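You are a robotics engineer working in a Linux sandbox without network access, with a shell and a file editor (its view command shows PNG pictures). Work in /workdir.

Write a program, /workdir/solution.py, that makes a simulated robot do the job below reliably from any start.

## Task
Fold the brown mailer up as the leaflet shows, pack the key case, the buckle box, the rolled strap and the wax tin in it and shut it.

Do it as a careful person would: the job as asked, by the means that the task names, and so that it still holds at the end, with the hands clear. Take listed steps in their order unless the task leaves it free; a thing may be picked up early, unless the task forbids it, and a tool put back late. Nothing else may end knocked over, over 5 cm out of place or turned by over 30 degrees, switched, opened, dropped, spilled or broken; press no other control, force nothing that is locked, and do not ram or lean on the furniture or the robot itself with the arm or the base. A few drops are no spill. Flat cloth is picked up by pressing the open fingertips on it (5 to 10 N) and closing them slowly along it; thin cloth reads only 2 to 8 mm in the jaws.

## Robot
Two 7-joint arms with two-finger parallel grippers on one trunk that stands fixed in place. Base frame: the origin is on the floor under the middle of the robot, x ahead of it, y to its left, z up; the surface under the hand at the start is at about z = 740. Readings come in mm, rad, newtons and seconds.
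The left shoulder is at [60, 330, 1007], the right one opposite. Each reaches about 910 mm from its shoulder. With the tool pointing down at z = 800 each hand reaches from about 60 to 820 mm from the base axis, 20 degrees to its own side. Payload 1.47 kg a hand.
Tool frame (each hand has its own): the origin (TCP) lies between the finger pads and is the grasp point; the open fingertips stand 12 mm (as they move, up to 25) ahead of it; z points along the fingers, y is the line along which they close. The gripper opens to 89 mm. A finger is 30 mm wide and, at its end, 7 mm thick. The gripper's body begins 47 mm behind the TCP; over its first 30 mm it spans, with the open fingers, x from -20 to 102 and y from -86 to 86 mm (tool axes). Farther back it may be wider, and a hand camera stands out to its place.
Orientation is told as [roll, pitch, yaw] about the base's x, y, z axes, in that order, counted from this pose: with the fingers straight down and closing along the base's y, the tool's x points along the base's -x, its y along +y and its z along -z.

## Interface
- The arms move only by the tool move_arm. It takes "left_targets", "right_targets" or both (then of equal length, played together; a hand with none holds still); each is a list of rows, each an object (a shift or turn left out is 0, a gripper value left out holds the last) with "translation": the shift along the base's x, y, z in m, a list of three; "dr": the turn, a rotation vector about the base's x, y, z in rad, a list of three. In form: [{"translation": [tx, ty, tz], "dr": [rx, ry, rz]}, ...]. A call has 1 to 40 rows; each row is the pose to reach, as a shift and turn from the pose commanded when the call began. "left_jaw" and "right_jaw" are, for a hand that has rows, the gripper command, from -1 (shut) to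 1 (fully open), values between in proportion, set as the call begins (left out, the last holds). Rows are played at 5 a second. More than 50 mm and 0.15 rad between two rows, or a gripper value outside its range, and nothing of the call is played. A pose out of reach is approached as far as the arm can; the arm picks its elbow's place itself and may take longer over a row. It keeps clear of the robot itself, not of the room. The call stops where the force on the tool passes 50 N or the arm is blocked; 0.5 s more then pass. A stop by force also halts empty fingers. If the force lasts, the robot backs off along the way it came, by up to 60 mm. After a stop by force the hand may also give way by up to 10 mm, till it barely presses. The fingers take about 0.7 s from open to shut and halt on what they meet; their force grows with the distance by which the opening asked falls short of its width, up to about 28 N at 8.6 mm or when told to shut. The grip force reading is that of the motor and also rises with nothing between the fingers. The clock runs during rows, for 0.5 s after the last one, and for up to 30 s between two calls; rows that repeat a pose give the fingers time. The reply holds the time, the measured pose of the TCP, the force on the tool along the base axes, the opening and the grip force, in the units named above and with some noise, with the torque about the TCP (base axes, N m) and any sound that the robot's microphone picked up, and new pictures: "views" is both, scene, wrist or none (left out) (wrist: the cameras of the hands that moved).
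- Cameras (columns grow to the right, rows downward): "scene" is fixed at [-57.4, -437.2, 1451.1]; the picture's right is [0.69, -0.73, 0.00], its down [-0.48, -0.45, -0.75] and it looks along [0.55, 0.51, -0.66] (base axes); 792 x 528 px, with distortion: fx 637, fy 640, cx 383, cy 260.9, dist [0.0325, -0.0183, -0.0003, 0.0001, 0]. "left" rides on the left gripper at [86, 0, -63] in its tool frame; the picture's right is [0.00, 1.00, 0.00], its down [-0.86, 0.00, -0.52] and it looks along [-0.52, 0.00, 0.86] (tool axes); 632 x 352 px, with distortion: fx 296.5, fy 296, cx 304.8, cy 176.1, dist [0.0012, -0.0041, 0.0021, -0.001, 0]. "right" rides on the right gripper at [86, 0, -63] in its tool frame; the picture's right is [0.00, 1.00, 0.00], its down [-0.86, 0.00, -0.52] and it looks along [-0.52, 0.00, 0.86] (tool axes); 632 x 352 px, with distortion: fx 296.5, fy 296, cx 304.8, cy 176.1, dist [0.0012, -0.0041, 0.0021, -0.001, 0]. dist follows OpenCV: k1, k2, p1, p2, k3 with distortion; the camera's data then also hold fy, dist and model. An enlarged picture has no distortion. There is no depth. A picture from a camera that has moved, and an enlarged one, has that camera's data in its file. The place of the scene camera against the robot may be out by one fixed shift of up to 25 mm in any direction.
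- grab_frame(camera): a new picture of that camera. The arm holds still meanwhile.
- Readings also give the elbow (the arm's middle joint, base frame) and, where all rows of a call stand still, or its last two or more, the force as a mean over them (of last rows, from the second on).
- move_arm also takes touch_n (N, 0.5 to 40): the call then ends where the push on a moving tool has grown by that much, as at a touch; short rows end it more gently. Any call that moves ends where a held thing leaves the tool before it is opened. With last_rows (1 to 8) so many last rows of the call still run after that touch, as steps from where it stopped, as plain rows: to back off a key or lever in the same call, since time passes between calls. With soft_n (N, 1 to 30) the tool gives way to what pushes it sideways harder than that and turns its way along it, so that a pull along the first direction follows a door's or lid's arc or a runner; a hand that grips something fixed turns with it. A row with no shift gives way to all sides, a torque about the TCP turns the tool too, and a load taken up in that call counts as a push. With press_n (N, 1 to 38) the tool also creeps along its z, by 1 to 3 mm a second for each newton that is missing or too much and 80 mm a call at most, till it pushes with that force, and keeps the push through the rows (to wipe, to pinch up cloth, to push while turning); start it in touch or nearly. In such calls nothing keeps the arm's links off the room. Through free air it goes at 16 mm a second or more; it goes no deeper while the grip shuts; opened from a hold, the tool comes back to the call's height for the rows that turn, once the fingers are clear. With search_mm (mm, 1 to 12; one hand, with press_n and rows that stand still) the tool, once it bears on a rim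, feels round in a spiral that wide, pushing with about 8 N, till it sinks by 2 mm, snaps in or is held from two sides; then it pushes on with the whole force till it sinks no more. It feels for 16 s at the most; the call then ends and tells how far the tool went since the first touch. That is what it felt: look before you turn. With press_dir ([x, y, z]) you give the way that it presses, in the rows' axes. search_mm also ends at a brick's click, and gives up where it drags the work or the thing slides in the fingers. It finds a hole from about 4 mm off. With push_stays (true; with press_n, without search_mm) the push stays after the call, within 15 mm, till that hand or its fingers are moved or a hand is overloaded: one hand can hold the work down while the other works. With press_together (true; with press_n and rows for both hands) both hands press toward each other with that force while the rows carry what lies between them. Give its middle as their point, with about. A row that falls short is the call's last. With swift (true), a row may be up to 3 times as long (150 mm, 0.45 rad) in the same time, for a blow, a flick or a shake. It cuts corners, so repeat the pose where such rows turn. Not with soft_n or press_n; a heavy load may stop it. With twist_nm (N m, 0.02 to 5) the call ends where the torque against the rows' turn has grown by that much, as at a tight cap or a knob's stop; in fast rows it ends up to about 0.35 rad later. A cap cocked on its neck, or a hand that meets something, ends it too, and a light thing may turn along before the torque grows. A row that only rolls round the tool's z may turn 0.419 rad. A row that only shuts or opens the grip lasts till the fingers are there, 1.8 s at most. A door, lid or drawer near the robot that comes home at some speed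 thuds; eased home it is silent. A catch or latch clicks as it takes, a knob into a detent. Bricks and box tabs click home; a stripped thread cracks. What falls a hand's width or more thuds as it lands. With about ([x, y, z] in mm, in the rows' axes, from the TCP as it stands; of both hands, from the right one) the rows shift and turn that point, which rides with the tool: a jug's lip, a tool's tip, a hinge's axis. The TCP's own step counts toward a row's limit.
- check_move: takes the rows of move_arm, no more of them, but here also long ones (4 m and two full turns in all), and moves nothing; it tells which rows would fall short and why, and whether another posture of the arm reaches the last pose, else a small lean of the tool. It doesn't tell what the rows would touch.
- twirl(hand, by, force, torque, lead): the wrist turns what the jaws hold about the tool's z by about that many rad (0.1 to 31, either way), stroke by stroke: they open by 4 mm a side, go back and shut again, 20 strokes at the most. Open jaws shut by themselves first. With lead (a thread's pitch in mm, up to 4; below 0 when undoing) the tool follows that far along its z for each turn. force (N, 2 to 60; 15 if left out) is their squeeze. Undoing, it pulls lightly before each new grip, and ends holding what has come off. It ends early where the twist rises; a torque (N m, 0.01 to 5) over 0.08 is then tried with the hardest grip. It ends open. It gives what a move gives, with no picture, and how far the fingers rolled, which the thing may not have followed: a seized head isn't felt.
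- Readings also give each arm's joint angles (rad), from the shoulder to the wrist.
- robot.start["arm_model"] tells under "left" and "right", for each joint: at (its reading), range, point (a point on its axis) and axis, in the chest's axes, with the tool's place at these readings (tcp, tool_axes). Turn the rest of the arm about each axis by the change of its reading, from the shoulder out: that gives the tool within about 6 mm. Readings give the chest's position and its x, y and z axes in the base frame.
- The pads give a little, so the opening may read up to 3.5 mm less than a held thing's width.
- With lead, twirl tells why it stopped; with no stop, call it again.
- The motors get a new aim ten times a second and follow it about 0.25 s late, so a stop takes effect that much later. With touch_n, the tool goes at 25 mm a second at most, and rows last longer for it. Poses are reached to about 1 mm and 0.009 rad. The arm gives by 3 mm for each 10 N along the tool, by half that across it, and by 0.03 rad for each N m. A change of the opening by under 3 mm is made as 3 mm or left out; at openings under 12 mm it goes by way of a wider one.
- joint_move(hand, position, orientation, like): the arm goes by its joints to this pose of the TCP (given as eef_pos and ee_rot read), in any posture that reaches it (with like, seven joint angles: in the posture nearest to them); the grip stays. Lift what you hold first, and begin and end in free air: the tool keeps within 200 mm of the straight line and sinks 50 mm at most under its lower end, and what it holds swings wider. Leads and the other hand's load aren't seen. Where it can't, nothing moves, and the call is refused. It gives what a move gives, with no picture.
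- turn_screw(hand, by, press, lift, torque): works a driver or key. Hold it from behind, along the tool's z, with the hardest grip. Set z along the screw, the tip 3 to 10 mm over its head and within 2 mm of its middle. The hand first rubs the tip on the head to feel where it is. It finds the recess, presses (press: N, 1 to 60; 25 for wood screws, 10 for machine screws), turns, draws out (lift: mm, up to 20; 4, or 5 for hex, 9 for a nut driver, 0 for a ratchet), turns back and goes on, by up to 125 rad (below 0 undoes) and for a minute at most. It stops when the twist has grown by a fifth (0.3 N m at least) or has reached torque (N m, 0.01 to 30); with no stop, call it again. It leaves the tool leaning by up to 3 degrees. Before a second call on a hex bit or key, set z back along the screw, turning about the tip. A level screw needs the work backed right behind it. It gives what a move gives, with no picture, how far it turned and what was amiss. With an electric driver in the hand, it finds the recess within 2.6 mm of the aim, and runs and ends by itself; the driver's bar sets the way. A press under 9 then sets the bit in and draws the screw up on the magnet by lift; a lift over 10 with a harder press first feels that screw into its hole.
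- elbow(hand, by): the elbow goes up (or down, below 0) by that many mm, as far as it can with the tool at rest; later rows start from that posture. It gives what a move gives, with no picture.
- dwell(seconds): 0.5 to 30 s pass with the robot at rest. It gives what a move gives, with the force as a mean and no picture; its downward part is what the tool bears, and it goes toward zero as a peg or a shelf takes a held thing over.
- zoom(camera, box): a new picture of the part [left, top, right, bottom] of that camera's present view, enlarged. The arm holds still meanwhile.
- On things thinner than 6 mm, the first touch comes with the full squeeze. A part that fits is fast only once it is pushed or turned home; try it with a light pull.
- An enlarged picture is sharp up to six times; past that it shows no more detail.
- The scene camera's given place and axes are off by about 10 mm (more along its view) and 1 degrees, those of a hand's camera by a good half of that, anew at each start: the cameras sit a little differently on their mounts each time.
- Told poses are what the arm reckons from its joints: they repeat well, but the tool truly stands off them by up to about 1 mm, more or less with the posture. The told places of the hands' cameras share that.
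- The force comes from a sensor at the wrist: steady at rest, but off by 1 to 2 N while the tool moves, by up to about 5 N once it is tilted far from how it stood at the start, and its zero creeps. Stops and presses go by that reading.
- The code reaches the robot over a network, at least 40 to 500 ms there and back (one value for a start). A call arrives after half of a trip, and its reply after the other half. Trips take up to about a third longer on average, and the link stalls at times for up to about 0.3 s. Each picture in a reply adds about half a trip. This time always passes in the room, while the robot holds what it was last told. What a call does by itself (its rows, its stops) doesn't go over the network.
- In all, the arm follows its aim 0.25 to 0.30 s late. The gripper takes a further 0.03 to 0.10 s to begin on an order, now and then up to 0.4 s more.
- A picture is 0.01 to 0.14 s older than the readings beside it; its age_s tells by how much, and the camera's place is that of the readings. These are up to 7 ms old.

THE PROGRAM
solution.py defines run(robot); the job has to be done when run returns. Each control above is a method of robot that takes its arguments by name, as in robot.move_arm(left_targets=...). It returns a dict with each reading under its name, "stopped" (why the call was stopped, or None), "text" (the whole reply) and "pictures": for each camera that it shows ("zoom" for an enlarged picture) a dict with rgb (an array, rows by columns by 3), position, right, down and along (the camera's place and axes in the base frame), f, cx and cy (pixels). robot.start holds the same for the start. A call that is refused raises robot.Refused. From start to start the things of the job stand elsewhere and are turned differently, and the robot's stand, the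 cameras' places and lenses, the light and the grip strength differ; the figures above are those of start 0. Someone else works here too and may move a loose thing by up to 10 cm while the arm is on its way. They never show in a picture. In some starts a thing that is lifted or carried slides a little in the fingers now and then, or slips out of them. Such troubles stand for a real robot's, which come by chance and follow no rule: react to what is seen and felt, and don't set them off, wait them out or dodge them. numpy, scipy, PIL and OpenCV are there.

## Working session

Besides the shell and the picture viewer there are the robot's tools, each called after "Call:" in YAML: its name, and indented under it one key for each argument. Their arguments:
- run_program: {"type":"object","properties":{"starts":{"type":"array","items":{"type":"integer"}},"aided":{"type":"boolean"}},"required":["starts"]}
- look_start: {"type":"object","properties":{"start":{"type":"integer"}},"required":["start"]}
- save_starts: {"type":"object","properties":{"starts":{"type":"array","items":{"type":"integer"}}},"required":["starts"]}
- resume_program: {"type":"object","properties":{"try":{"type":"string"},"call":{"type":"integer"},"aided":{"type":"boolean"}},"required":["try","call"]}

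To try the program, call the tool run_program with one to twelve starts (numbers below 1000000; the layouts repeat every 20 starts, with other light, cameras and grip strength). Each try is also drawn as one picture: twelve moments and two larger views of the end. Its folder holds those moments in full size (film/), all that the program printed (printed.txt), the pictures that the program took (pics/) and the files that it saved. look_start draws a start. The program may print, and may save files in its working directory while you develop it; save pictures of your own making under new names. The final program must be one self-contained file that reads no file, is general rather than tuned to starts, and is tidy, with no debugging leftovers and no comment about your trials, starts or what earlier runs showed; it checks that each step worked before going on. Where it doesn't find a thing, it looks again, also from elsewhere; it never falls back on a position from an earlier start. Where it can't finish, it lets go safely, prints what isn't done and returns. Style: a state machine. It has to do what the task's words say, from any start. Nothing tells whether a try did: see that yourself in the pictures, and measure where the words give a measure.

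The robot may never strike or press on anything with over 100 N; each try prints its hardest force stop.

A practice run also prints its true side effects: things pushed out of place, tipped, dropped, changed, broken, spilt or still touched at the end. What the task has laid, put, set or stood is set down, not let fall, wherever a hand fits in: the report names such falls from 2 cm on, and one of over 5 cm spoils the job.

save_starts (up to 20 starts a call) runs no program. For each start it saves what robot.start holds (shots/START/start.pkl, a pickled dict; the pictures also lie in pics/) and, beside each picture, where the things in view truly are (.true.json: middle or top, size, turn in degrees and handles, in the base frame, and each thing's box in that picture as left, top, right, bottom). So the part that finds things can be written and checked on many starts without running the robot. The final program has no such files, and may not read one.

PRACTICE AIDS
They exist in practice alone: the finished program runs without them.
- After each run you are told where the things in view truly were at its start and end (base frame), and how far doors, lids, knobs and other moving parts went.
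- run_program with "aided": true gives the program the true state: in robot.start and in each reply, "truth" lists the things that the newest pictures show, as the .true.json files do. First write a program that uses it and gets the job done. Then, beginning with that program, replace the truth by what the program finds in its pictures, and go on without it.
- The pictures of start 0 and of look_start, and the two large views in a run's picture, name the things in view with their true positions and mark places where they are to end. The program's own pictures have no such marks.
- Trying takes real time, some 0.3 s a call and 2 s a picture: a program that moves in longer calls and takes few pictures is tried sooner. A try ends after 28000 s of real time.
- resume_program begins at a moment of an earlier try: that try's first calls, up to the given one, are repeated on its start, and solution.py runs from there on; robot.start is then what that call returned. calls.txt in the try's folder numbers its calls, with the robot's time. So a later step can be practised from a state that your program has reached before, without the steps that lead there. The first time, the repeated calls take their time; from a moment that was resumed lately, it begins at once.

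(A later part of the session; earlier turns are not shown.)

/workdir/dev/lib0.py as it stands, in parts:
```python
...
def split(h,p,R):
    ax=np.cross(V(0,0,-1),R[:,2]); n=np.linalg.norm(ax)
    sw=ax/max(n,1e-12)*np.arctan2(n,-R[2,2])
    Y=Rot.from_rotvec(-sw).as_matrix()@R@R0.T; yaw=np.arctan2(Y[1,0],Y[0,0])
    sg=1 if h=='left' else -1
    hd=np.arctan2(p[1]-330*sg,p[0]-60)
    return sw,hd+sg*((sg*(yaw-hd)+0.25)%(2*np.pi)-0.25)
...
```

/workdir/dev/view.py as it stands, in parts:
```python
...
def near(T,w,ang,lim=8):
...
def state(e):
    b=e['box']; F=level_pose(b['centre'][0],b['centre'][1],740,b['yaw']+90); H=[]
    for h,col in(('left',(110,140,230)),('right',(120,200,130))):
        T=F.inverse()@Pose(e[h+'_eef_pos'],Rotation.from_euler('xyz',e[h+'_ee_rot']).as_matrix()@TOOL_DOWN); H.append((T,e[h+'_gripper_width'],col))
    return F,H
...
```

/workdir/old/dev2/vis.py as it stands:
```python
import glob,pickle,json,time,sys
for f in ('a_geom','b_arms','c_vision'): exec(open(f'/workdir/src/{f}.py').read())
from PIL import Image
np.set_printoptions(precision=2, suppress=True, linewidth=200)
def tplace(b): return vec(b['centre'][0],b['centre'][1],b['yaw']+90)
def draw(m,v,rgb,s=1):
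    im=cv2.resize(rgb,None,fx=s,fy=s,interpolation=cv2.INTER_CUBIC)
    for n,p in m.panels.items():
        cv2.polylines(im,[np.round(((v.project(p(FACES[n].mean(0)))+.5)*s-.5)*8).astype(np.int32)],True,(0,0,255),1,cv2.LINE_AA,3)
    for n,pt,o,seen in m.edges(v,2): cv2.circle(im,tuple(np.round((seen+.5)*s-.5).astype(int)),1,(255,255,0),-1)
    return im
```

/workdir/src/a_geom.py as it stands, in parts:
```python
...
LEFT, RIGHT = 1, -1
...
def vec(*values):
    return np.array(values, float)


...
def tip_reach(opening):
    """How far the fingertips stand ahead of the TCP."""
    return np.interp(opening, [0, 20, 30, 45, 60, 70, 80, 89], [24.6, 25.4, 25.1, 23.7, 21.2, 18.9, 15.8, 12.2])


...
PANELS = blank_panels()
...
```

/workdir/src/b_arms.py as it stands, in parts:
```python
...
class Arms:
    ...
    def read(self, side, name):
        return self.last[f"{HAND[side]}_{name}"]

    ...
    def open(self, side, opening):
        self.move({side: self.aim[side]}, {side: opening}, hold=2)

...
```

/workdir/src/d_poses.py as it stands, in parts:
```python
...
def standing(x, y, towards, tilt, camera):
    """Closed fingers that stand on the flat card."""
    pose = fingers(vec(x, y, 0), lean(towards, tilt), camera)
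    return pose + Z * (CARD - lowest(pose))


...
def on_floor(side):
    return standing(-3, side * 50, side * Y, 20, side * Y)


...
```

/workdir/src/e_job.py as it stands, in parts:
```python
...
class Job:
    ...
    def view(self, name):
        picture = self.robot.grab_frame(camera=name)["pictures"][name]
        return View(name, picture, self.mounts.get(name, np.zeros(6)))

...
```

```bash
cd /workdir && cat dev/view.py; sed -n 1,205p dev/c1.py | grep -n "def back" -A45 | cut -c1-220
```

```text
import sys,glob,pickle
exec(open('/workdir/src/a_geom.py').read()); exec(open('/workdir/dev/dbg.py').read())
def boxmesh(lo,hi,T=Pose()):
    c=np.array([[x,y,z] for x in(lo[0],hi[0]) for y in(lo[1],hi[1]) for z in(lo[2],hi[2])],float)
    return [T(c[list(f)]) for f in((0,1,3,2),(4,6,7,5),(0,4,5,1),(2,3,7,6),(0,2,6,4),(1,5,7,3))]
def bar(a,b,hx,hy):
    z=unit(b-a); y=unit(np.cross(z,X)) if abs(z[0])<.9 else Y; x=np.cross(y,z)
    return (vec(-hx,-hy,0),vec(hx,hy,np.linalg.norm(b-a)),Pose(a,np.column_stack([x,y,z])))
def handboxes(w):
    t=tip_reach(w); B={}
    ky=np.interp(w,[0,30,60,89],[46,62,74,80]); kz=np.interp(w,[0,30,60,89],[-52,-57,-65,-78])
    for s in(1,-1):
        f=lambda a,b:(min(s*a,s*b),max(s*a,s*b))
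        y=f(w/2,w/2+7); B['plate%d'%s]=(vec(-15.5,y[0],t-42),vec(15.5,y[1],t),Pose())
        y=f(w/2+7,w/2+13); B['rib%d'%s]=(vec(-8.5,y[0],t-46),vec(8.5,y[1],t-8),Pose())
        B['link%d'%s]=bar(vec(0,s*(w/2+9),t-46),vec(0,s*ky,kz),9,8)
        B['knuck%d'%s]=bar(vec(0,s*ky,kz+5),vec(0,s*35,-88),9,8)
        B['inlink%d'%s]=bar(vec(0,s*(w/2+9),t-46),vec(0,s*20,-72),17,7)
    B['palm']=(vec(-22,-30,-80),vec(22,30,-50),Pose())
    B['body']=(vec(-37,-48,-150),vec(37,48,-80),Pose())
    B['blackbox']=(vec(-60,-25,-140),vec(-30,25,-80),Pose())
    B['camera']=bar(vec(86,0,-63),vec(99,0,-85),21,21)
    B['bracket']=bar(vec(90,0,-85),vec(35,0,-125),10,10)
    B['wrist']=(vec(-42,-42,-300),vec(42,42,-150),Pose())
    return B
def panelpts(name,ang,d=4):
    o=np.array(PANELS[name][3],float); lo=o.min(0); hi=o.max(0)
    G=np.stack(np.meshgrid(np.arange(lo[0],hi[0],d),np.arange(lo[1],hi[1],d)),-1).reshape(-1,2)
    G=G[[cv2.pointPolygonTest(o.astype(np.float32),tuple(map(float,g)),False)>=0 for g in G]]
    E=np.concatenate([np.linspace(a,b,int(np.linalg.norm(b-a)/2)+2) for a,b in zip(o,np.roll(o,-1,0))])
    P=np.concatenate([G,E]); return np.c_[P,np.full(len(P),1.5)]
_pp={}
def sdf(P,b):
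    q=b[2].inverse()(P); d=np.abs(q-(b[0]+b[1])/2)-(b[1]-b[0])/2
    return np.linalg.norm(np.maximum(d,0),axis=1)+np.minimum(d.max(1),0)
def near(T,w,ang,lim=8):
    out=[]; B=handboxes(w); Ti=T.inverse()
    for n in PANELS:
        if n not in _pp: _pp[n]=panelpts(n,ang)
        P=(Ti@folded(n,ang))(_pp[n]); ds={k:sdf(P,b).min()-1.5 for k,b in B.items()}
        for k,d in ds.items():
            if d<lim: out.append((round(d,1),k,n))
    for k,b in B.items():
        z=min(f[:,2].min() for f in boxmesh(b[0],b[1],T@b[2]))
        if z<lim: out.append((round(z,1),k,'table'))
    return sorted(out)
def handgap(T1,w1,T2,w2):
    best=(1e9,)
    for k,b in handboxes(w1).items():
        g=np.stack(np.meshgrid(*[np.linspace(b[0][i],b[1][i],5) for i in range(3)]),-1).reshape(-1,3); P=(T2.inverse()@T1@b[2])(g)
        for k2,b2 in handboxes(w2).items(): best=min(best,(round(sdf(P,b2).min(),1),k,k2))
    return best
def render(ang,hands,views=('front','side','top'),S=420,s=1.0,at=(0,0,80),floor=Pose(),items=()):
    F=[]
    for n,(p,_,_,o) in PANELS.items():
        T=floor@folded(n,ang); o=np.array(o,float); col=(200,160,110) if 'ear' not in n else (225,140,80)
        if 'inner' in n or 'top' in n: col=(215,195,110)
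        for z in(0,3): F.append((T(np.c_[o,np.full(len(o),z)]),col))
        for a,b in zip(o,np.roll(o,-1,0)): F.append((T([[*a,0],[*b,0],[*b,3],[*a,3]]),(120,90,50)))
    for T,w,col in hands:
        for k,b in handboxes(w).items(): F+=[(f,col) for f in boxmesh(b[0],b[1],T@b[2])]
    for T,sz in items: F+=[(f,(220,60,60)) for f in boxmesh(-sz/2,sz/2,T)]
    out=[]
    for v in views:
        r,u={'front':(-Y,Z),'side':(X,Z),'top':(-Y,X),'iso':(unit(vec(.6,-.8,0)),unit(vec(.45,.34,.8))),'iso2':(unit(vec(-.6,-.8,0)),unit(vec(.45,-.34,.8)))}[v]; u=unit(u-(u@r)*r); d=np.cross(u,r)
        im=np.full((S,S,3),245,np.uint8); zb=np.full((S,S),1e9)
        for P,col in F:
            q=P-np.array(at,float); uv=np.c_[S/2+s*q@r,S/2-s*q@u]; dep=q@d
            n=np.cross(P-P.mean(0),np.roll(P,-1,0)-P.mean(0)).sum(0); n/=np.linalg.norm(n)+1e-9
            if abs(n@d)<1e-3: continue
            x0,y0=np.clip(np.floor(uv.min(0)).astype(int),0,S); x1,y1=np.clip(np.ceil(uv.max(0)).astype(int)+1,0,S)
            if x1<=x0 or y1<=y0: continue
            m=np.zeros((y1-y0,x1-x0),np.uint8); pp=np.round((uv-[x0,y0])*8).astype(np.int32); cv2.fillPoly(m,[pp],1,shift=3); cv2.polylines(m,[pp],True,2,shift=3)
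            yy,xx=np.mgrid[y0:y1,x0:x1]; z=dep[0]-((xx-uv[0,0])/s*(n@r)-(yy-uv[0,1])/s*(n@u))/(n@d); z=np.clip(z,dep.min(),dep.max())
            k=(m>0)&(z<zb[y0:y1,x0:x1]); zb[y0:y1,x0:x1][k]=z[k]; sh=.65+.35*abs(n@unit(vec(.3,.5,.8)))
            im[y0:y1,x0:x1][k]=np.array(col)*sh; im[y0:y1,x0:x1][k&(m==2)]=np.array(col)*.45
        if v in('front','side'): y=int(S/2+s*at[2]); cv2.line(im,(0,y),(S,y),(0,120,0),1)
        cv2.putText(im,v,(4,S-6),0,.4,(0,0,0),1); out.append(im)
    return np.hstack(out)
def state(e):
    b=e['box']; F=level_pose(b['centre'][0],b['centre'][1],740,b['yaw']+90); H=[]
    for h,col in(('left',(110,140,230)),('right',(120,200,130))):
        T=F.inverse()@Pose(e[h+'_eef_pos'],Rotation.from_euler('xyz',e[h+'_ee_rot']).as_matrix()@TOOL_DOWN); H.append((T,e[h+'_gripper_width'],col))
    return F,H
if __name__=='__main__':
    a=sys.argv[1:]; kw={}
    while a and '=' in a[0]: k,v=a.pop(0).split('='); kw[k]=v if k=='run' else eval(v) if k!='views' else v.split(',')
    r=str(kw.pop('run','')); run='/workdir/fake' if r=='f' else sorted(glob.glob('/workdir/runs/%s*'%r))[-1]; log={e['n']:e for e in pickle.load(open(run+'/log.pkl','rb'))}
    ims=[]
    for n in map(int,a):
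        e=log[n]; F,H=state(e)
        print(n,e['tag'],{k:v for k,v in e['ang'].items() if abs(v)>1})
        for h,(T,w,c) in zip('LR',H): print('  ',h,'tip',T(vec(0,0,tip_reach(w))),[(float(d),k,p) for d,k,p in near(T,w,e['ang'],4)][:7])
        print('   gap',handgap(*H[0][:2],*H[1][:2]))
        it=[(F.inverse()@level_pose(*t['centre'],t['yaw']),np.array(t['size'])) for k,t in e['things'].items() if 'size' in t and 'centre' in t and len(t['size'])==3]
        im=render(e['ang'],H,items=it,**kw); cv2.putText(im,f"{n} {e['tag']}",(4,14),0,.5,(200,0,0),1); ims.append(im)
    per=max(1,1400//ims[0].shape[1])
    while len(ims)%per: ims.append(ims[0]*0)
    Image.fromarray(np.vstack([np.hstack(ims[i:i+per]) for i in range(0,len(ims),per)])).save('/workdir/pics/v.png')
34:def back_pad(a,r=171.5,drop=0,back=6):
35-    yaw=np.degrees(np.arctan(0.355*max(cos(a),0))); n=turn(Z,yaw)@X
36-    p=vec(64+r*cos(a)+1.5*sin(a),116,1.5+r*sin(a)-1.5*cos(a))
37-    up=turn(X,-np.interp(a,[20,70],[0,15]))@lean(n,back)
38-    return fingers(p-up*drop,up,turn(Z,yaw)@Y,W,n)
39:def back_wall(robot,A,F):
40-    robot.tag='BW'
41-    hold=holder(-35,0,vec(-1,-0.3,0),25,vec(0.3,1,0))
42-    ready(A,F,{LEFT:back_pad(0,180)+Z*10,RIGHT:hold+Z*14},{LEFT:W,RIGHT:0})
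43-    A.press(RIGHT,F@hold,F.R@vec(2,0,-28))
44-    pry(robot,A,LEFT,lambda a:F@back_pad(a,171),lambda a:-F.R@vec(cos(a),0.3,sin(a)),lambda a:F.R@vec(-sin(a),0,cos(a)),8.5,1.5,52,0.8)
45-    robot.expect(back=43,lid=12)
46-    A.dwell(3)
47-    robot.expect(back=16,lid=2)
48-    A.move({LEFT:[F@back_pad(a,np.interp(a,[14,26,44],[180,171,168])) for a in sweep(52,14,4)]+[F@back_pad(10,176,22,15)]},hold=2)
49-    def over(a): return F@back_pad(a,170,np.interp(a,[20,100],[22,16]),np.interp(a,[40,90,150],[15,6,14]))
50-    robot.expect(back=100,lid=10)
51-    A.move({LEFT:[over(b) for b in sweep(10,106,3)]},hold=10)
52-    robot.expect(back=50,lid=2)
53-    A.move({LEFT:[over(b) for b in sweep(106,38,6)]})
54-    side=holder(-15,-198,-Y,15,X)
55-    A.move({RIGHT:[F@hold+Z*5,F@hold+Z*20,F@(hold+vec(-20,-198,20)),F@side+Z*20]},step=30)
56-    A.press(RIGHT,F@side,-Z*28)
57-    robot.expect(back=133,lid=8)
58-    A.move({LEFT:[over(b) for b in sweep(38,138,3.2)]},hold=1)
59-    A.dwell(5)
60-    robot.expect(back=76,lid=2)
61-    A.move({LEFT:[over(b) for b in sweep(138,60,6)]},hold=1)
62-    A.move({LEFT:over(60)+F.R@vec(0,130,30),RIGHT:[F@side+Z*5,F@side+Z*60]})
63-def front_pad(a,r=62,drop=0,back=7):
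64-    u=vec(-cos(a),0,sin(a)); p=vec(-64,62,1.5)+u*r-1.5*vec(sin(a),0,cos(a))
65-    up=turn(X,np.interp(a,[30,90],[0,10]))@lean(-X,back)
66-    return fingers(p-(up if a<90+back else u)*drop,up,-Y,W,-X)
67-def front_wall(robot,A,F):
68-    robot.tag='FW'
69-    line=holder(8,84,Y,33,Y); hold=holder(24,150,Y,25,Y)
70-    ready(A,F,{LEFT:line+Z*14,RIGHT:front_pad(0,70)+Z*10},{LEFT:0,RIGHT:W})
71-    A.press(LEFT,F@line,F.R@vec(-6,0,-30))
72-    pry(robot,A,RIGHT,lambda a:F@front_pad(a),lambda a:F.R@vec(cos(a),0,-sin(a)),lambda a:F.R@vec(sin(a),0,cos(a)),13,4,48,0.85)
73-    robot.expect(front=46)
74-    A.dwell(3)
75-    robot.expect(front=20)
76-    A.move({RIGHT:[F@front_pad(a,np.interp(a,[20,34,48],[70,61,59])) for a in sweep(48,20,4)]+[F@front_pad(16,68,13,20)]},hold=2)
77-    A.move({LEFT:[F@line+Z*5,F@line+Z*14,F@hold+Z*14]},step=25)
78-    A.press(LEFT,F@hold,F.R@vec(-2,0,-30))
79-    def over(a,load=1): return A.bearing(RIGHT,F@front_pad(a,62,np.interp(a,[20,100],[13,10]),20),load*F.R@vec(np.interp(a,[0,90,125,150],[0,4,2,0]),0,np.interp(a,[0,90,125,140,152],[4.5,0,-4,-8,-14])))
80-    robot.expect(front=105)
81-    A.move({RIGHT:[over(b) for b in sweep(16,105,3)]},hold=5)
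82-    robot.expect(front=52)
83-    def tip(a,load=1):
84-        R=front_pad(90,back=20).R; T=folded('front',{'front':a})
```

```bash
cd /workdir && cat > dev/lg.py <<'E'
# lg.py RUN a b : print log entries in the true box frame
import sys,pickle,glob
exec(open('/workdir/dev/view.py').read().split("if __name__")[0])
run=sorted(glob.glob('/workdir/runs/%s*'%sys.argv[1]))[-1]; log={e['n']:e for e in pickle.load(open(run+'/log.pkl','rb'))}
for n in range(int(sys.argv[2]),int(sys.argv[3])+1):
    if n not in log: continue
    e=log[n]; F,H=state(e)
    print(n,e['what'],'t%.1f'%e['t'],np.array(e['box']['centre']),e['box']['yaw']+90,*[f"{h} tip{T(vec(0,0,tip_reach(w)))} w{w:.1f} f{np.array(e[k+'_force'])@F.R}" for h,k,(T,w,c) in zip('LR',('left','right'),H)],e.get('stopped') or '')
E
python3 dev/lg.py 056_start35 29 34; python3 dev/lg.py 056_start24 29 34; python3 dev/lg.py 056_start35 228 238; python3 dev/view.py run=056_start35 233 234 235 236
```

```text
30 move_arm t64.7 [317. 176. 741.] -3.0 L tip[ 90.7 174.   15.5] w0.0 f[ 0.2 -0.2  0.2] R tip[ -89.8 -174.    15.3] w0.0 f[0.  0.  0.1] 
31 move_arm t67.0 [317. 176. 741.] -3.0 L tip[ 83.  166.    0.5] w0.0 f[-0.   0.3  0.1] R tip[ -81.6 -165.9    0.5] w0.0 f[-0.6 -0.4  0.9] 
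32 move_arm t72.1 [396. 192. 742.] 16.0 L tip[115.  171.1   0.4] w0.0 f[0.2 0.  0. ] R tip[ -35.2 -169.4    2.4] w0.0 f[-3.4 -0.2  6.6] 
33 move_arm t73.7 [395. 191. 742.] 16.0 L tip[120.4 177.   60.2] w0.0 f[0.1 0.3 0.1] R tip[ -40.2 -173.9   59.7] w0.0 f[-0.1 -0.5  0. ] 
34 move_arm t76.1 [395. 191. 742.] 16.0 L tip[  1.  270.7 149. ] w60.5 f[ 0.1 -0.4  0.4] R tip[  20.6 -269.6  144.9] w0.0 f[ 0.  -0.2  0. ] 
30 move_arm t61.1 [400. 254. 741.] 2.0 L tip[ 88.1 174.7  14.7] w0.0 f[0.2 0.3 0.1] R tip[ -89.6 -174.7   15.1] w0.0 f[ 0.4 -0.1  0.3] 
31 move_arm t63.4 [400. 254. 741.] 2.0 L tip[ 80.9 167.   -0.2] w0.0 f[0.2 0.3 0.1] R tip[ -81.7 -167.     1.1] w0.0 f[ 0.2 -0.1  0.3] 
32 move_arm t66.3 [423. 186. 741.] 18.0 L tip[ 80.3 166.2   0.5] w0.0 f[0.1 0.2 0.2] R tip[ -79.7 -169.6    1.5] w0.0 f[ 0.2 -0.1  0.4] 
33 move_arm t67.9 [423. 186. 741.] 18.0 L tip[ 85.  171.7  59.8] w0.0 f[-0.1  0.1 -0.3] R tip[ -85.5 -175.6   61.3] w0.0 f[ 0.4 -0.1 -0.1] 
34 move_arm t70.3 [423. 186. 741.] 18.0 L tip[-31.6 267.9 148.5] w60.3 f[0.2 0.  0. ] R tip[ -28.1 -273.   145.7] w0.0 f[0.3 0.  0.1] 
228 move_arm t552.5 [470. 207. 741.] 17.0 L tip[-34.2  98.2 132.4] w0.0 f[0.1 0.7 0.3] R tip[  18.8 -105.2  143.1] w0.0 f[-0.5 -0.  -0.5] 
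229 move_arm t554.5 [470. 207. 741.] 17.0 L tip[-27.2 270.6 146.2] w0.0 f[-0.1  0.6  0.3] R tip[ -25.3 -269.4  146. ] w0.0 f[-0.8  0.  -0.5] 
230 joint_move t557.6 [470. 207. 741.] 17.0 L tip[-27.2 270.7 146.1] w0.0 f[0.1 0.5 0.4] R tip[ -32.2 -269.7  145. ] w0.0 f[-0.7 -0.2 -0.4] 
231 joint_move t560.5 [470. 207. 741.] 17.0 L tip[-34.1 265.9 146.1] w0.0 f[0.1 0.8 0.7] R tip[ -32.2 -269.5  145.2] w0.0 f[-0.5 -0.4 -0.3] 
232 move_arm t563.5 [470. 207. 741.] 17.0 L tip[ -6.3 -55.3 105.6] w0.0 f[0.1 0.7 0.9] R tip[ -86.6 -205.1  105.8] w0.0 f[-0.6 -0.3 -0.4] 
235 move_arm t566.3 [494. 213. 747.] 16.0 L tip[-24.2 -56.5  22.3] w0.0 f[-1.3  0.8  5.2] R tip[-102.6 -207.7   13.1] w0.0 f[-0.6 -0.2  0. ] 
236 move_arm t567.8 [500. 215. 742.] 15.0 L tip[-30.3 -57.   11. ] w0.0 f[-1.4  1.   5.1] R tip[-105.9 -209.7   12. ] w0.0 f[-0.6 -0.2 -0.4] 
237 move_arm t569.9 [500. 215. 741.] 15.0 L tip[-31.7 -56.7  10. ] w0.0 f[-0.7  1.4 37.8] R tip[-106.3 -209.7   12.2] w0.0 f[-0.5 -0.3 -0.3] 
238 move_arm t571.1 [500. 215. 741.] 15.0 L tip[-32.  -56.7   9.8] w0.0 f[ 0.6  1.5 36.9] R tip[-106.2 -209.7   12.2] w0.0 f[-0.5 -0.2 -0.3] Traceback (most recent call last):
  File "/workdir/dev/view.py", line 91, in <module>
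    e=log[n]; F,H=state(e)
      ~~~^^^
KeyError: 233
```

View /workdir/pics/v.png

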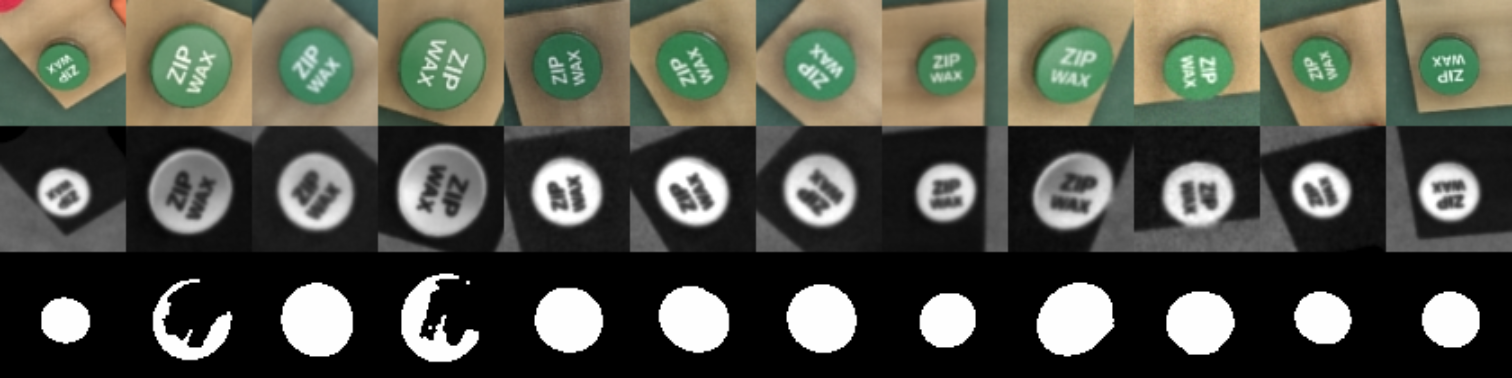

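```bash
cd /workdir && python3 dev/view.py run=056_start35 232 235 237; grep -n "def side_pry" -A16 dev/c1.py | cut -c1-200; grep -n "def ready" -A16 dev/lib0.py dev/c1.py| cut -c1-200
```

```text
232 lift the right side {'right back ear': 70.2, 'back': 90.7, 'lid': 5.4, 'left wing': 1.1, 'left back ear': 89.8, 'left top': 87.6, 'left inner': 91.7, 'left outer': 89.6, 'left front ear': 89.5, 'front': 88.0, 'right front ear': 79.1}
   L tip [ -6.3 -55.3 105.6] [(0.5, 'body', 'tuck'), (2.0, 'knuck1', 'lid'), (3.2, 'knuck1', 'tuck')]
   R tip [ -86.6 -205.1  105.8] []
   gap (np.float64(63.7), 'blackbox', 'body')
235 lift the right side {'right back ear': 70.2, 'back': 84.1, 'lid': 10.7, 'right outer': 1.1, 'left wing': 1.1, 'left back ear': 89.8, 'left top': 87.6, 'left inner': 93.1, 'left outer': 89.6, 'left front ear': 89.5, 'front': 91.2, 'right front ear': 79.1}
   L tip [-24.2 -56.5  22.3] []
   R tip [-102.6 -207.7   13.1] []
   gap (np.float64(63.0), 'blackbox', 'body')
237 lift the right side {'right back ear': 70.2, 'back': 84.5, 'lid': 5.8, 'left wing': 1.1, 'left back ear': 89.8, 'left top': 87.6, 'left inner': 93.1, 'left outer': 89.6, 'left front ear': 89.5, 'front': 90.8, 'right front ear': 79.1}
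   L tip [-31.7 -56.7  10. ] [(-2.6, 'link-1', 'front')]
   R tip [-106.3 -209.7   12.2] []
   gap (np.float64(63.6), 'blackbox', 'body')
149:def side_pry(robot,A,F,s):
150-    robot.tag='pry'; n=HAND[s]; out=s*Y
151-    def ex(o,t=0,i=0): robot.expect(**{n+'_outer':o,n+'_top':t,n+'_inner':i})
152-    def rim(a): return F@fingers(vec(-60-15.5,s*(103+102*cos(a)),102*sin(a)),Z,X)
153-    near=holder(-3,s*55,-out,10,-out)
154-    ready(A,F,{s:F.inverse()@rim(0)+vec(-8,0,12),-s:near+Z*14},{LEFT:0,RIGHT:0})
155-    A.press(-s,F@near,F.R@vec(-3,0,-32))
156-    pry(robot,A,s,rim,lambda a:F.R@X,lambda a:F.R@vec(0,-s*sin(a),cos(a)),5.8,1.7,42,0.9)
157-    ex(40); A.dwell(3); ex(16)
158-    A.move({s:[A.bearing(s,rim(a),F.R@X*np.interp(a,[18,30],[0,5])) for a in sweep(42,18,4)]+[rim(18)-F.R@X*10]})
159-    A.move({s:[rim(18)+F.R@vec(-10,s*60,0),F@side_lift(s,11,150)],-s:[F@near+Z*30,F@floor_hold(-s)+Z*30]},step=25)
160-def side_lift(s,a,r=113): return side_hand(s,103+r*cos(a)+9*sin(a)+4,1.5+r*sin(a)-9*cos(a),35,0,-s*Y,np.interp(a,[20,70],[0,17]))
161-def side_up(robot,A,F,s):
162-    robot.tag='up'; n=HAND[s]; out=s*Y
163-    def ex(o,t=0,i=0): robot.expect(**{n+'_outer':o,n+'_top':t,n+'_inner':i})
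164-    A.press(-s,F@floor_hold(-s),-Z*25)
165-    ex(84); robot.expect(**{n+'_front_ear':85,n+'_back_ear':85})
dev/c1.py:7:def ready(A,F,goals,jaws):
dev/c1.py-8-    '''up and out to each hand's own side, round by the joints, and in to above the goal'''
dev/c1.py-9-    def post(s,R): return Pose(F(vec(-30,s*270,170)),R)
dev/c1.py-10-    A.move({s:[Pose(np.append(A.aim[s].p[:2],max(A.aim[s].p[2],F.p[2]+130)),A.aim[s].R),post(s,A.aim[s].R)] for s in goals},jaws={s:jaws[s] for s in goals})
dev/c1.py-11-    for s,g in goals.items(): A.swing_to(s,post(s,(F@g).R),F@g)
dev/c1.py-12-    A.move({s:[F@Pose(np.append(g.p[:2],max(g.p[2],130)),g.R),F@g] for s,g in goals.items()})
dev/c1.py-13-def pry(robot,A,side,pose,inward,along,grip,resist,last,ease=1.0):
dev/c1.py-14-    """friction lift: pose(a), inward(a) = direction of the grip force, along(a) = way the edge goes"""
dev/c1.py-15-    start=pose(0); off=-inward(0)*8; fake=getattr(robot.r,'fake',0) is True
dev/c1.py-16-    A.move({side:[start+off+Z*10,start+off+Z*2]},step=8,hold=3); free=A.force(side)
dev/c1.py-17-    extra=0
dev/c1.py-18-    def want(a): return grip*np.interp(a,[18,40],[1,ease])
dev/c1.py-19-    def push(a,down=0): return A.bearing(side,pose(a),(want(a)+extra)*inward(a)+resist*min(a/15,1)*along(a)-Z*down)
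dev/c1.py-20-    def felt(a): return want(a) if fake else (free-A.force(side))@inward(a)
dev/c1.py-21-    A.move({side:[start+off*.7-Z*1.5,push(0,2.5),push(0,0.5)]},step=4,hold=3)
dev/c1.py-22-    for _ in range(4):
dev/c1.py-23-        miss=grip-felt(0); print('miss %.1f'%miss,free-A.force(side))Traceback (most recent call last):
  File "/workdir/dev/view.py", line 99, in <module>
    Image.fromarray(np.vstack([np.hstack(ims[i:i+per]) for i in range(0,len(ims),per)])).save('/workdir/pics/v.png')
    ^^^^^
NameError: name 'Image' is not defined
```

View /workdir/pics/v.png

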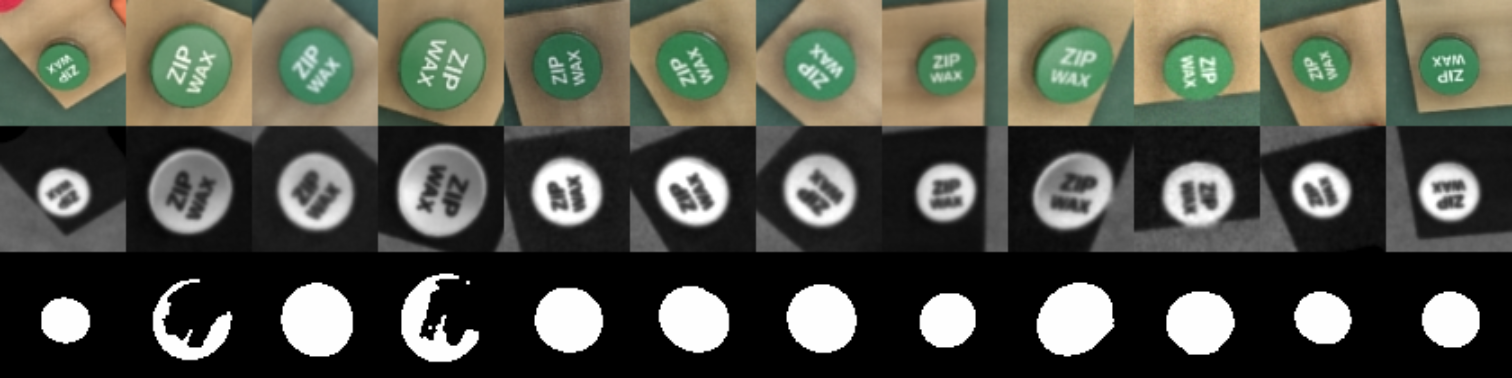

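```bash
cd /workdir && sed -i '1s/.*/import sys,glob,pickle\nfrom PIL import Image/' dev/view.py && cat dev/fake.py | cut -c1-260; sed -n 30,75p runs/056_start39/trace.txt | cut -c1-150; grep -n "raise the back" -A45 runs/056_start31/trace.txt | cut -c1-130 | sed -n 1,62p
```

```text
import sys,pickle,json,glob,os
G={}; exec(open('/workdir/solution.py').read(),G); globals().update({k:v for k,v in G.items() if k[:2]!='__'})
COL={'key case':(220,125,85),'buckle box':(220,220,215),'rolled strap':(205,55,78),'wax tin':(55,140,85)}
class Fake:
    class Refused(Exception): pass
    def __init__(s,n):
        s.start=pickle.load(open(f'/workdir/shots/{n}/start.pkl','rb')); D={}
        for f in glob.glob(f'/workdir/shots/{n}/pics/*.true.json'):
            for t in json.load(open(f))['things']: D[t['name']]=t
        s.D=D; s.r=dict(s.start); s.pic=s.r.pop('pictures'); b=D['brown mailer']; s.blank=Mailer((*b['centre'][:2],b['yaw']+90),dict.fromkeys(PANELS,0.))
        s.goods={k:level_pose(*D[k]['centre'][:2],749,D[k]['yaw']) if k in D else level_pose(420+90*i,-300,749,0) for i,k in enumerate(GOODS)}
        s.m={h:ArmModel(s.start,h) for h in HAND}; s.q={h:np.array(s.r[HAND[h]+'_joint angles']) for h in HAND}
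        s.cmd={h:tool_pose(s.r,h) for h in HAND}; s.trace=[]; s.snaps=[]
    def reply(s,text=''):
        for h in HAND:
            n=HAND[h]; s.r[n+'_eef_pos']=s.cmd[h].p.tolist(); s.r[n+'_ee_rot']=Rotation.from_matrix(s.cmd[h].R@TOOL_DOWN).as_euler('xyz').tolist(); s.r[n+'_joint angles']=s.q[h].tolist()
        s.r['text']=text; return dict(s.r)
    def ik(s,h,goal):
        m=s.m[h]; q=s.q[h]
        for i in range(25):
            t,J=m.forward(q); e=np.append((goal.p-t.p)/300,Rotation.from_matrix(goal.R@t.R.T).as_rotvec())
            if np.linalg.norm(e)<1e-3: break
            d=J.T@np.linalg.solve(J@J.T+1e-3*np.eye(6),e); q=np.clip(q+d*min(1,.2/np.abs(d).max()),m.range[:,0],m.range[:,1])
        s.q[h]=q; return 300*np.linalg.norm(e)
    def move_arm(s,**k):
        text=''; P={h:[s.cmd[h]] for h in HAND}; spy=G['SPY']; j=spy.job
        for h in HAND:
            rows=k.get(HAND[h]+'_targets')
            if not rows: continue
            assert len(rows)<=40; p0=s.cmd[h]; prev=p0; n=len(rows)
            if HAND[h]+'_jaw' in k:
                w=(k[HAND[h]+'_jaw']+1)*44.5
                if w==0: w=GOODS[spy.tag[9:]].width if spy.tag[:4]=='pack' else 9.5 if spy.tag[:4]=='roll' and HAND[h] in spy.tag and s.cmd[h].p[2]<810 else 3 if spy.tag[:8] in('place it','fold the') and 'ears' not in spy.tag else 0
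                s.r[HAND[h]+'_gripper_width']=w
            for i,r in enumerate(rows):
                g=Pose(p0.p+1000*np.array(r['translation']),Rotation.from_rotvec(r['dr']).as_matrix()@p0.R)
                assert np.linalg.norm(g.p-prev.p)<=50 and Rotation.from_matrix(g.R@prev.R.T).magnitude()<=.15,(i,g.p-prev.p,Rotation.from_matrix(g.R@prev.R.T).magnitude()); prev=g
                P[h].append(g); e=s.ik(h,g); s.trace.append((h,s.q[h].copy(),spy.tag,g))
                if e>3 and not text: text=f"{HAND[h]} arm out of reach row {i} by {e:.0f} q={np.round(s.q[h],2).tolist()}"
            s.cmd[h]=prev
        s.r['t']+=n*.2+.7
        F=j.arms.frame.inverse()
        for i in range(1,n+1): s.snaps.append((spy.n,spy.tag,i,dict(j.mailer.angles) if j.mailer else {},dict(j.unseen),[(F@P[h][min(i,len(P[h])-1)],s.r[HAND[h]+'_gripper_width']) for h in HAND]))
        return s.reply(text)
    def joint_move(s,hand,position,orientation,like):
        h=LEFT if hand=='left' else RIGHT; q0=s.q[h]; s.q[h]=np.array(like); s.cmd[h]=Pose(position,Rotation.from_euler('xyz',orientation).as_matrix()@TOOL_DOWN); e=s.ik(h,s.cmd[h]); s.r['t']+=1.5+np.abs(q0-s.q[h]).max()
        s.trace.append((h,s.q[h].copy(),G['SPY'].tag,s.cmd[h]))
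        return s.reply(f'{hand} arm out of reach {e:.0f}' if e>3 else '')
    def dwell(s,seconds): s.r['t']+=seconds; return s.reply()
    def grab_frame(s,camera):
        p=dict(s.pic[camera]); j=G['SPY'].job; s.r['t']+=.3
        if camera!='scene':
            T=s.cmd[LEFT if camera=='left' else RIGHT]; A=T.R@turn(Y,-31.2)
            p.update(position=T(vec(86,0,-63)),right=A[:,1],down=-A[:,0],along=A[:,2])
            v=View(camera,p); im=np.zeros_like(p['rgb']); im[:]=(66,94,78)
            if 'spares board' in s.D:
                b=s.D['spares board']; im[v.cover([v.project(level_pose(*b['centre'][:2],749,b['yaw'])([(90,95,0),(-90,95,0),(-90,-95,0),(90,-95,0)]))])>0]=(185,156,114)
            im[(j.mailer or s.blank).cover(v)>0]=(170,143,107)
            for k,g in GOODS.items():
                T=j.goods[k] if k in j.packed else s.cmd[RIGHT]@on_good(g).inverse() if j.held==k else s.goods[k]
                im[v.cover([cv2.convexHull(v.project(T(corners(g))).astype(np.float32))[:,0]])>0]=COL[k]
            p['rgb']=im
        return dict(pictures={camera:p})
def patch():
    def bearing(self,side,pose,force): p=Pose(pose.p,pose.R); p.force=force; return p
    Arms.bearing=bearing; mv=Arms.move
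    def move(self,ways,*a,**k):
        self.ff=getattr(self,'ff',{})
        for h,w in ways.items(): self.ff[h]=-getattr(w[-1] if isinstance(w,list) else w,'force',np.zeros(3))
        mv(self,ways,*a,**k)
    Arms.move=move; Arms.force=lambda self,h:self.ff.get(h,np.zeros(3))
    Arms.press=lambda self,h,pose,force:self.move({h:[pose+Z*12,pose+Z*3,pose]},hold=12)
if __name__=='__main__':
    d='/workdir/fake/'+sys.argv[1]; os.makedirs(d,exist_ok=True); os.chdir(d); open('trace.txt','w'); patch()
    f=Fake(int(sys.argv[1])); G['run'](f)
    pickle.dump([(n,t,i,a,u,[((T.p,T.R),w) for T,w in H]) for n,t,i,a,u,H in f.snaps],open('snaps.pkl','wb'))
    for h in HAND:
        Q=np.array([q for k,q,*_ in f.trace if k==h]); print(HAND[h],'min',np.round(Q.min(0),1).tolist(),'max',np.round(Q.max(0),1).tolist())
   look [467.8 199.7  19.2] misfit 0.004 0.3s err [0.8 0.7 0.2] {'lid': (0, 6)}
69 t129 L[-0 0 -0]w60 R[-2 -0 20]w0 (467,199,-0) 19/0 
70 t130 L[-0 0 -0]w60 R[-3 1 27]w0 (467,199,-0) 19/0 
72 t135 L[7 2 3]w60 R[-3 1 28]w0 (467,199,-0) 19/0 
74 t138 L[8 3 1]w60 R[-3 0 28]w0 (467,199,-0) 19/0 lid=8
75 t140 L[6 2 1]w60 R[-3 0 28]w0 (467,199,-0) 19/0 lid=11
76 t142 L[7 2 1]w60 R[-3 0 28]w0 (467,199,-0) 19/0 back=4 lid=16
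77 t144 L[5 3 1]w60 R[-3 0 28]w0 (467,198,-0) 19/0 back=9 lid=22
78 t146 L[4 2 1]w59 R[-3 0 28]w0 (467,198,-0) 19/0 back=15 lid=29
79 t150 L[1 0 -1]w59 R[-3 0 28]w0 (467,198,-0) 19/0 back=28 LW=7 lid=38
!!  Trouble('the finger slipped off the edge')
== recover at call 79 t150
10:== raise the back wall at call 33 t64
11-34 t66 L[0 -0 0]w60 R[0 0 -0]w0 (472,205,0) 18/0 
12-   look [471.4 205.4  17.8] misfit 0.004 0.3s err [-0.6  0.4 -0.2] 
13-42 t79 L[1 -0 0]w60 R[-2 -1 18]w0 (472,205,-0) 18/0 
14-43 t81 L[1 -0 0]w60 R[-2 -0 26]w0 (472,205,-0) 18/0 
15-45 t85 L[10 2 1]w62 R[-3 -1 27]w0 (471,205,-0) 18/0 
16-46 t86 L[8 2 1]w62 R[-3 -1 27]w0 (471,205,-0) 18/0 
17-47 t88 L[9 2 0]w62 R[-3 -1 27]w0 (471,205,-0) 18/0 back=2 lid=2
18-48 t90 L[7 1 1]w62 R[-3 -1 27]w0 (471,205,-0) 18/0 back=4 lid=4
19-49 t92 L[8 2 1]w62 R[-3 -1 27]w0 (471,205,-0) 18/0 back=7 lid=7
20-50 t94 L[8 2 1]w62 R[-3 -1 27]w0 (471,205,-0) 18/0 back=12 lid=13
21-51 t96 L[6 2 2]w62 R[-3 -1 27]w0 (471,205,-0) 18/0 back=22 lid=16
22-52 t100 L[0 -1 0]w60 R[-3 -1 27]w0 (471,205,-0) 18/0 back=5 lid=6 LW=1
23-!!  Trouble('the finger slipped off the edge')
24-== recover at call 52 t100
25-53 t101 L[1 -1 -0]w60 R[0 0 -0]w0 (465,197,0) 18/0 
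26-   measure [463.8 197.8  18.3] misfit 0.001 3.7s err [-1.2  0.8  0.3] 
27:== raise the back wall at call 60 t112
28-   look [464.5 198.1  18.3] misfit 0.003 0.3s err [-0.5  1.1  0.3] 
29-67 t127 L[1 -0 0]w60 R[0 0 -0]w0 (465,197,2) 18/2 
30-69 t130 L[1 -1 0]w60 R[-2 0 19]w0 (465,197,-0) 18/0 back=4
31-70 t131 L[1 -1 0]w60 R[-2 1 26]w0 (465,197,-0) 18/0 
32-71 t133 L[1 -1 1]w60 R[-2 1 26]w0 (465,197,-0) 18/0 back=1
33-72 t135 L[10 2 1]w60 R[-2 0 26]w0 (465,197,-0) 18/0 
34-73 t137 L[8 2 1]w60 R[-2 0 26]w0 (464,197,-0) 18/0 
35-74 t139 L[8 2 1]w60 R[-2 0 26]w0 (464,197,-0) 19/0 back=2 lid=6
36-75 t140 L[8 2 1]w60 R[-2 0 26]w0 (464,197,-0) 19/0 back=4 lid=8 LW=4
37-76 t142 L[7 3 1]w60 R[-2 0 26]w0 (464,197,-0) 19/0 back=7 lid=12
38-77 t144 L[6 3 2]w60 R[-2 0 26]w0 (464,197,-0) 19/0 back=12 lid=17
39-78 t147 L[5 2 2]w59 R[-2 0 26]w0 (464,197,-0) 19/0 back=19 lid=23
40-79 t150 L[4 -0 1]w59 R[-2 0 26]w0 (464,197,-0) 19/0 back=35 lid=28
41-81 t157 L[1 -0 0]w61 R[-2 0 26]w0 (464,197,-0) 19/0 back=14 lid=12 LW=1
42-82 t158 L[1 -0 0]w61 R[-2 0 26]w0 (464,197,-0) 19/0 back=7 lid=9
43-83 t167 L[1 -1 1]w61 R[-2 0 26]w0 (464,197,-0) 19/0 back=93 lid=23 LW=6
44-84 t168 L[1 -1 1]w61 R[-2 0 26]w0 (464,197,-0) 19/0 
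45-85 t171 L[1 -0 1]w61 R[-2 -0 27]w0 (464,197,-0) 19/0 back=44 lid=12 LW=2
46-86 t176 L[1 -0 0]w61 R[0 0 -0]w0 (464,197,-0) 19/0 
47-88 t178 L[1 -0 0]w61 R[-1 -1 20]w0 (464,197,0) 19/0 
48-89 t180 L[1 -0 0]w61 R[-0 1 27]w0 (464,197,0) 19/0 
49-90 t187 L[2 -0 1]w61 R[-0 1 27]w0 (464,197,0) 19/0 lid=20 LW=4
50-91 t192 L[2 -0 1]w61 R[-0 1 27]w0 (464,197,0) 19/0 
51-92 t196 L[1 0 0]w61 R[-1 -1 29]w0 (464,197,0) 19/0 lid=13 LW=2
52-93 t198 L[1 -1 0]w61 R[0 -0 -0]w0 (464,197,0) 19/0 
53-== raise the front wall at call 93 t198
54-94 t200 L[1 0 -0]w0 R[1 0 -0]w60 (464,197,0) 19/0 
55-97 t207 L[1 -0 0]w0 R[1 0 0]w60 (464,197,0) 19/0 back=70
56-   look [462.9 197.4  18.5] misfit 0.004 0.4s err [-1.1  0.4 -0.5] 
57-102 t212 L[2 1 23]w0 R[0 0 -0]w60 (464,197,-0) 19/0 
58-103 t213 L[6 2 32]w0 R[0 0 0]w60 (464,197,-0) 19/0 
59-105 t218 L[7 1 31]w0 R[-10 0 0]w62 (464,197,-0) 19/0 
60-106 t219 L[7 1 31]w0 R[-13 0 0]w63 (465,197,-0) 19/0 
61-107 t221 L[7 1 31]w0 R[-13 -1 -0]w63 (465,197,-0) 19/0 front=2
62-108 t223 L[7 1 31]w0 R[-12 0 -1]w62 (465,197,-0) 19/0 front=7
63-109 t225 L[7 1 31]w0 R[-13 -0 -1]w62 (465,197,-0) 19/0 front=12
64-110 t227 L[7 1 31]w0 R[-12 0 -0]w62 (466,197,-0) 19/0 front=20
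65-111 t229 L[7 1 31]w0 R[-12 1 2]w62 (466,197,-0) 19/0 front=30
66-112 t232 L[7 1 31]w0 R[-11 -0 4]w62 (466,197,-0) 19/0 front=42
67-113 t236 L[7 1 31]w0 R[-11 -0 5]w62 (467,197,-0) 20/0 
68-114 t238 L[7 1 31]w0 R[0 0 0]w60 (466,197,-0) 20/0 front=20
69-115 t239 L[7 1 31]w0 R[1 -0 0]w60 (466,197,-0) 20/0 
70-116 t241 L[1 -0 0]w0 R[0 0 0]w60 (466,197,0) 20/0 
71-118 t244 L[1 -1 24]w0 R[0 0 0]w60 (466,197,0) 20/0 
```

```bash
cd /workdir && cat dev/vis.py; cat > dev/t30.py <<'E'
exec(open('/workdir/dev/view.py').read().split("if __name__")[0])
RIMS={n:(np.zeros((1,3)),) for n in PANELS}
exec(open('/workdir/src/d_poses.py').read())
def clear(P,w,ang,skip=('floor','table')):
    o=[(d,k,p) for d,k,p in near(P,w,ang,30) if p not in skip]; return [(float(d),k,p) for d,k,p in o[:2]]
if __name__=='__main__':
  for lid in (0,7,14):
    ang={'right back ear':70,'back':90,'lid':lid,'left back ear':90,'left top':88,'left inner':92,'left outer':90,'left front ear':90,'front':89,'right front ear':80}
    print('lid',lid)
    for name,P in [('lift',standing(-3,-55,Y,10,Y)),('lift b',standing(-3,-55,vec(-.8,1,0),13,Y)),('lift c',standing(0,-55,vec(-1.2,1,0),15,Y)),('floor',on_floor(LEFT)),('floor b',standing(-3,50,vec(-.4,1,0),21.5,Y)),('floor c',standing(0,50,vec(-.55,1,0),22.5,Y))]:
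        print('  ',name,[clear(P+Z*h,0,ang)[:1] for h in (0,25,50,80,105)])
E
python3 dev/t30.py
```

```text
import glob,pickle,json,time,sys
for f in ('a_geom','b_arms','c_vision','d_poses'): exec(open(f'/workdir/src/{f}.py').read())
from PIL import Image
np.set_printoptions(precision=2, suppress=True, linewidth=200)
def tplace(b): return vec(b['centre'][0],b['centre'][1],b['yaw']+90)
def draw(m,v,rgb,s=1):
    im=cv2.resize(rgb,None,fx=s,fy=s,interpolation=cv2.INTER_CUBIC)
    for n,p in m.panels.items():
        cv2.polylines(im,[np.round(((v.project(p(FACES[n].mean(0)))+.5)*s-.5)*8).astype(np.int32)],True,(0,0,255),1,cv2.LINE_AA,3)
    for n,pt,o,seen in m.edges(v,2): cv2.circle(im,tuple(np.round((seen+.5)*s-.5).astype(int)),1,(255,255,0),-1)
    return im
lid 0
   lift [[(11.8, 'knuck1', 'lid')], [(11.8, 'knuck1', 'lid')], [(11.8, 'knuck1', 'lid')], [(11.8, 'knuck1', 'lid')], [(11.8, 'knuck1', 'lid')]]
   lift b [[(1.8, 'link-1', 'front')], [(22.5, 'knuck1', 'lid')], [(22.6, 'knuck1', 'lid')], [(22.5, 'knuck1', 'lid')], [(22.5, 'knuck1', 'lid')]]
   lift c [[(-0.3, 'link-1', 'front')], [(20.8, 'link-1', 'front')], [(24.3, 'knuck1', 'lid')], [(24.3, 'knuck1', 'lid')], [(24.3, 'knuck1', 'tuck')]]
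   floor [[(4.6, 'palm', 'left inner')], [(11.8, 'knuck1', 'lid')], [(11.8, 'knuck1', 'lid')], [(11.8, 'knuck1', 'lid')], [(11.8, 'knuck1', 'lid')]]
   floor b [[(0.7, 'palm', 'left inner')], [(13.4, 'inlink-1', 'left inner')], [(21.9, 'knuck1', 'lid')], [(22.0, 'knuck1', 'lid')], [(21.9, 'knuck1', 'lid')]]
   floor c [[(-0.9, 'knuck-1', 'front')], [(13.4, 'inlink-1', 'left inner')], [(22.9, 'knuck1', 'lid')], [(22.8, 'knuck1', 'lid')], [(22.8, 'knuck1', 'lid')]]
lid 7
   lift [[(1.4, 'wrist', 'tuck')], [(-0.2, 'body', 'tuck')], [(-2.9, 'body', 'tuck')], [(-4.6, 'body', 'tuck')], [(-4.6, 'body', 'tuck')]]
   lift b [[(1.8, 'link-1', 'front')], [(16.8, 'knuck1', 'lid')], [(13.8, 'knuck1', 'lid')], [(10.1, 'knuck1', 'lid')], [(7.1, 'knuck1', 'tuck')]]
   lift c [[(-0.3, 'link-1', 'front')], [(18.2, 'knuck1', 'lid')], [(15.2, 'knuck1', 'lid')], [(11.6, 'knuck1', 'lid')], [(8.5, 'knuck1', 'tuck')]]
   floor [[(2.9, 'body', 'lid')], [(-0.2, 'body', 'tuck')], [(-3.1, 'body', 'tuck')], [(-4.4, 'body', 'tuck')], [(-4.6, 'body', 'tuck')]]
   floor b [[(0.7, 'palm', 'left inner')], [(13.4, 'inlink-1', 'left inner')], [(13.5, 'knuck1', 'lid')], [(9.8, 'knuck1', 'lid')], [(6.8, 'knuck1', 'lid')]]
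   floor c [[(-0.9, 'knuck-1', 'front')], [(13.4, 'inlink-1', 'left inner')], [(14.1, 'knuck1', 'lid')], [(10.5, 'knuck1', 'lid')], [(7.4, 'knuck1', 'tuck')]]
lid 14
   lift [[(-20.3, 'wrist', 'tuck')], [(-20.3, 'wrist', 'tuck')], [(-19.1, 'body', 'tuck')], [(-25.1, 'body', 'tuck')], [(-26.3, 'body', 'tuck')]]
   lift b [[(1.8, 'link-1', 'front')], [(5.7, 'body', 'tuck')], [(-0.3, 'body', 'tuck')], [(-4.6, 'body', 'tuck')], [(-8.2, 'body', 'tuck')]]
   lift c [[(-0.3, 'link-1', 'front')], [(11.7, 'knuck1', 'lid')], [(5.7, 'knuck1', 'lid')], [(-1.5, 'knuck1', 'lid')], [(-6.3, 'knuck1', 'tuck')]]
   floor [[(-11.3, 'wrist', 'tuck')], [(-14.1, 'body', 'tuck')], [(-19.1, 'body', 'tuck')], [(-23.0, 'body', 'tuck')], [(-21.4, 'body', 'tuck')]]
   floor b [[(0.7, 'palm', 'left inner')], [(5.7, 'body', 'tuck')], [(-0.2, 'body', 'tuck')], [(-4.7, 'body', 'tuck')], [(-8.3, 'body', 'tuck')]]
   floor c [[(-0.9, 'knuck-1', 'front')], [(10.8, 'knuck1', 'lid')], [(4.8, 'knuck1', 'lid')], [(-2.2, 'knuck1', 'lid')], [(-6.9, 'knuck1', 'tuck')]]
```

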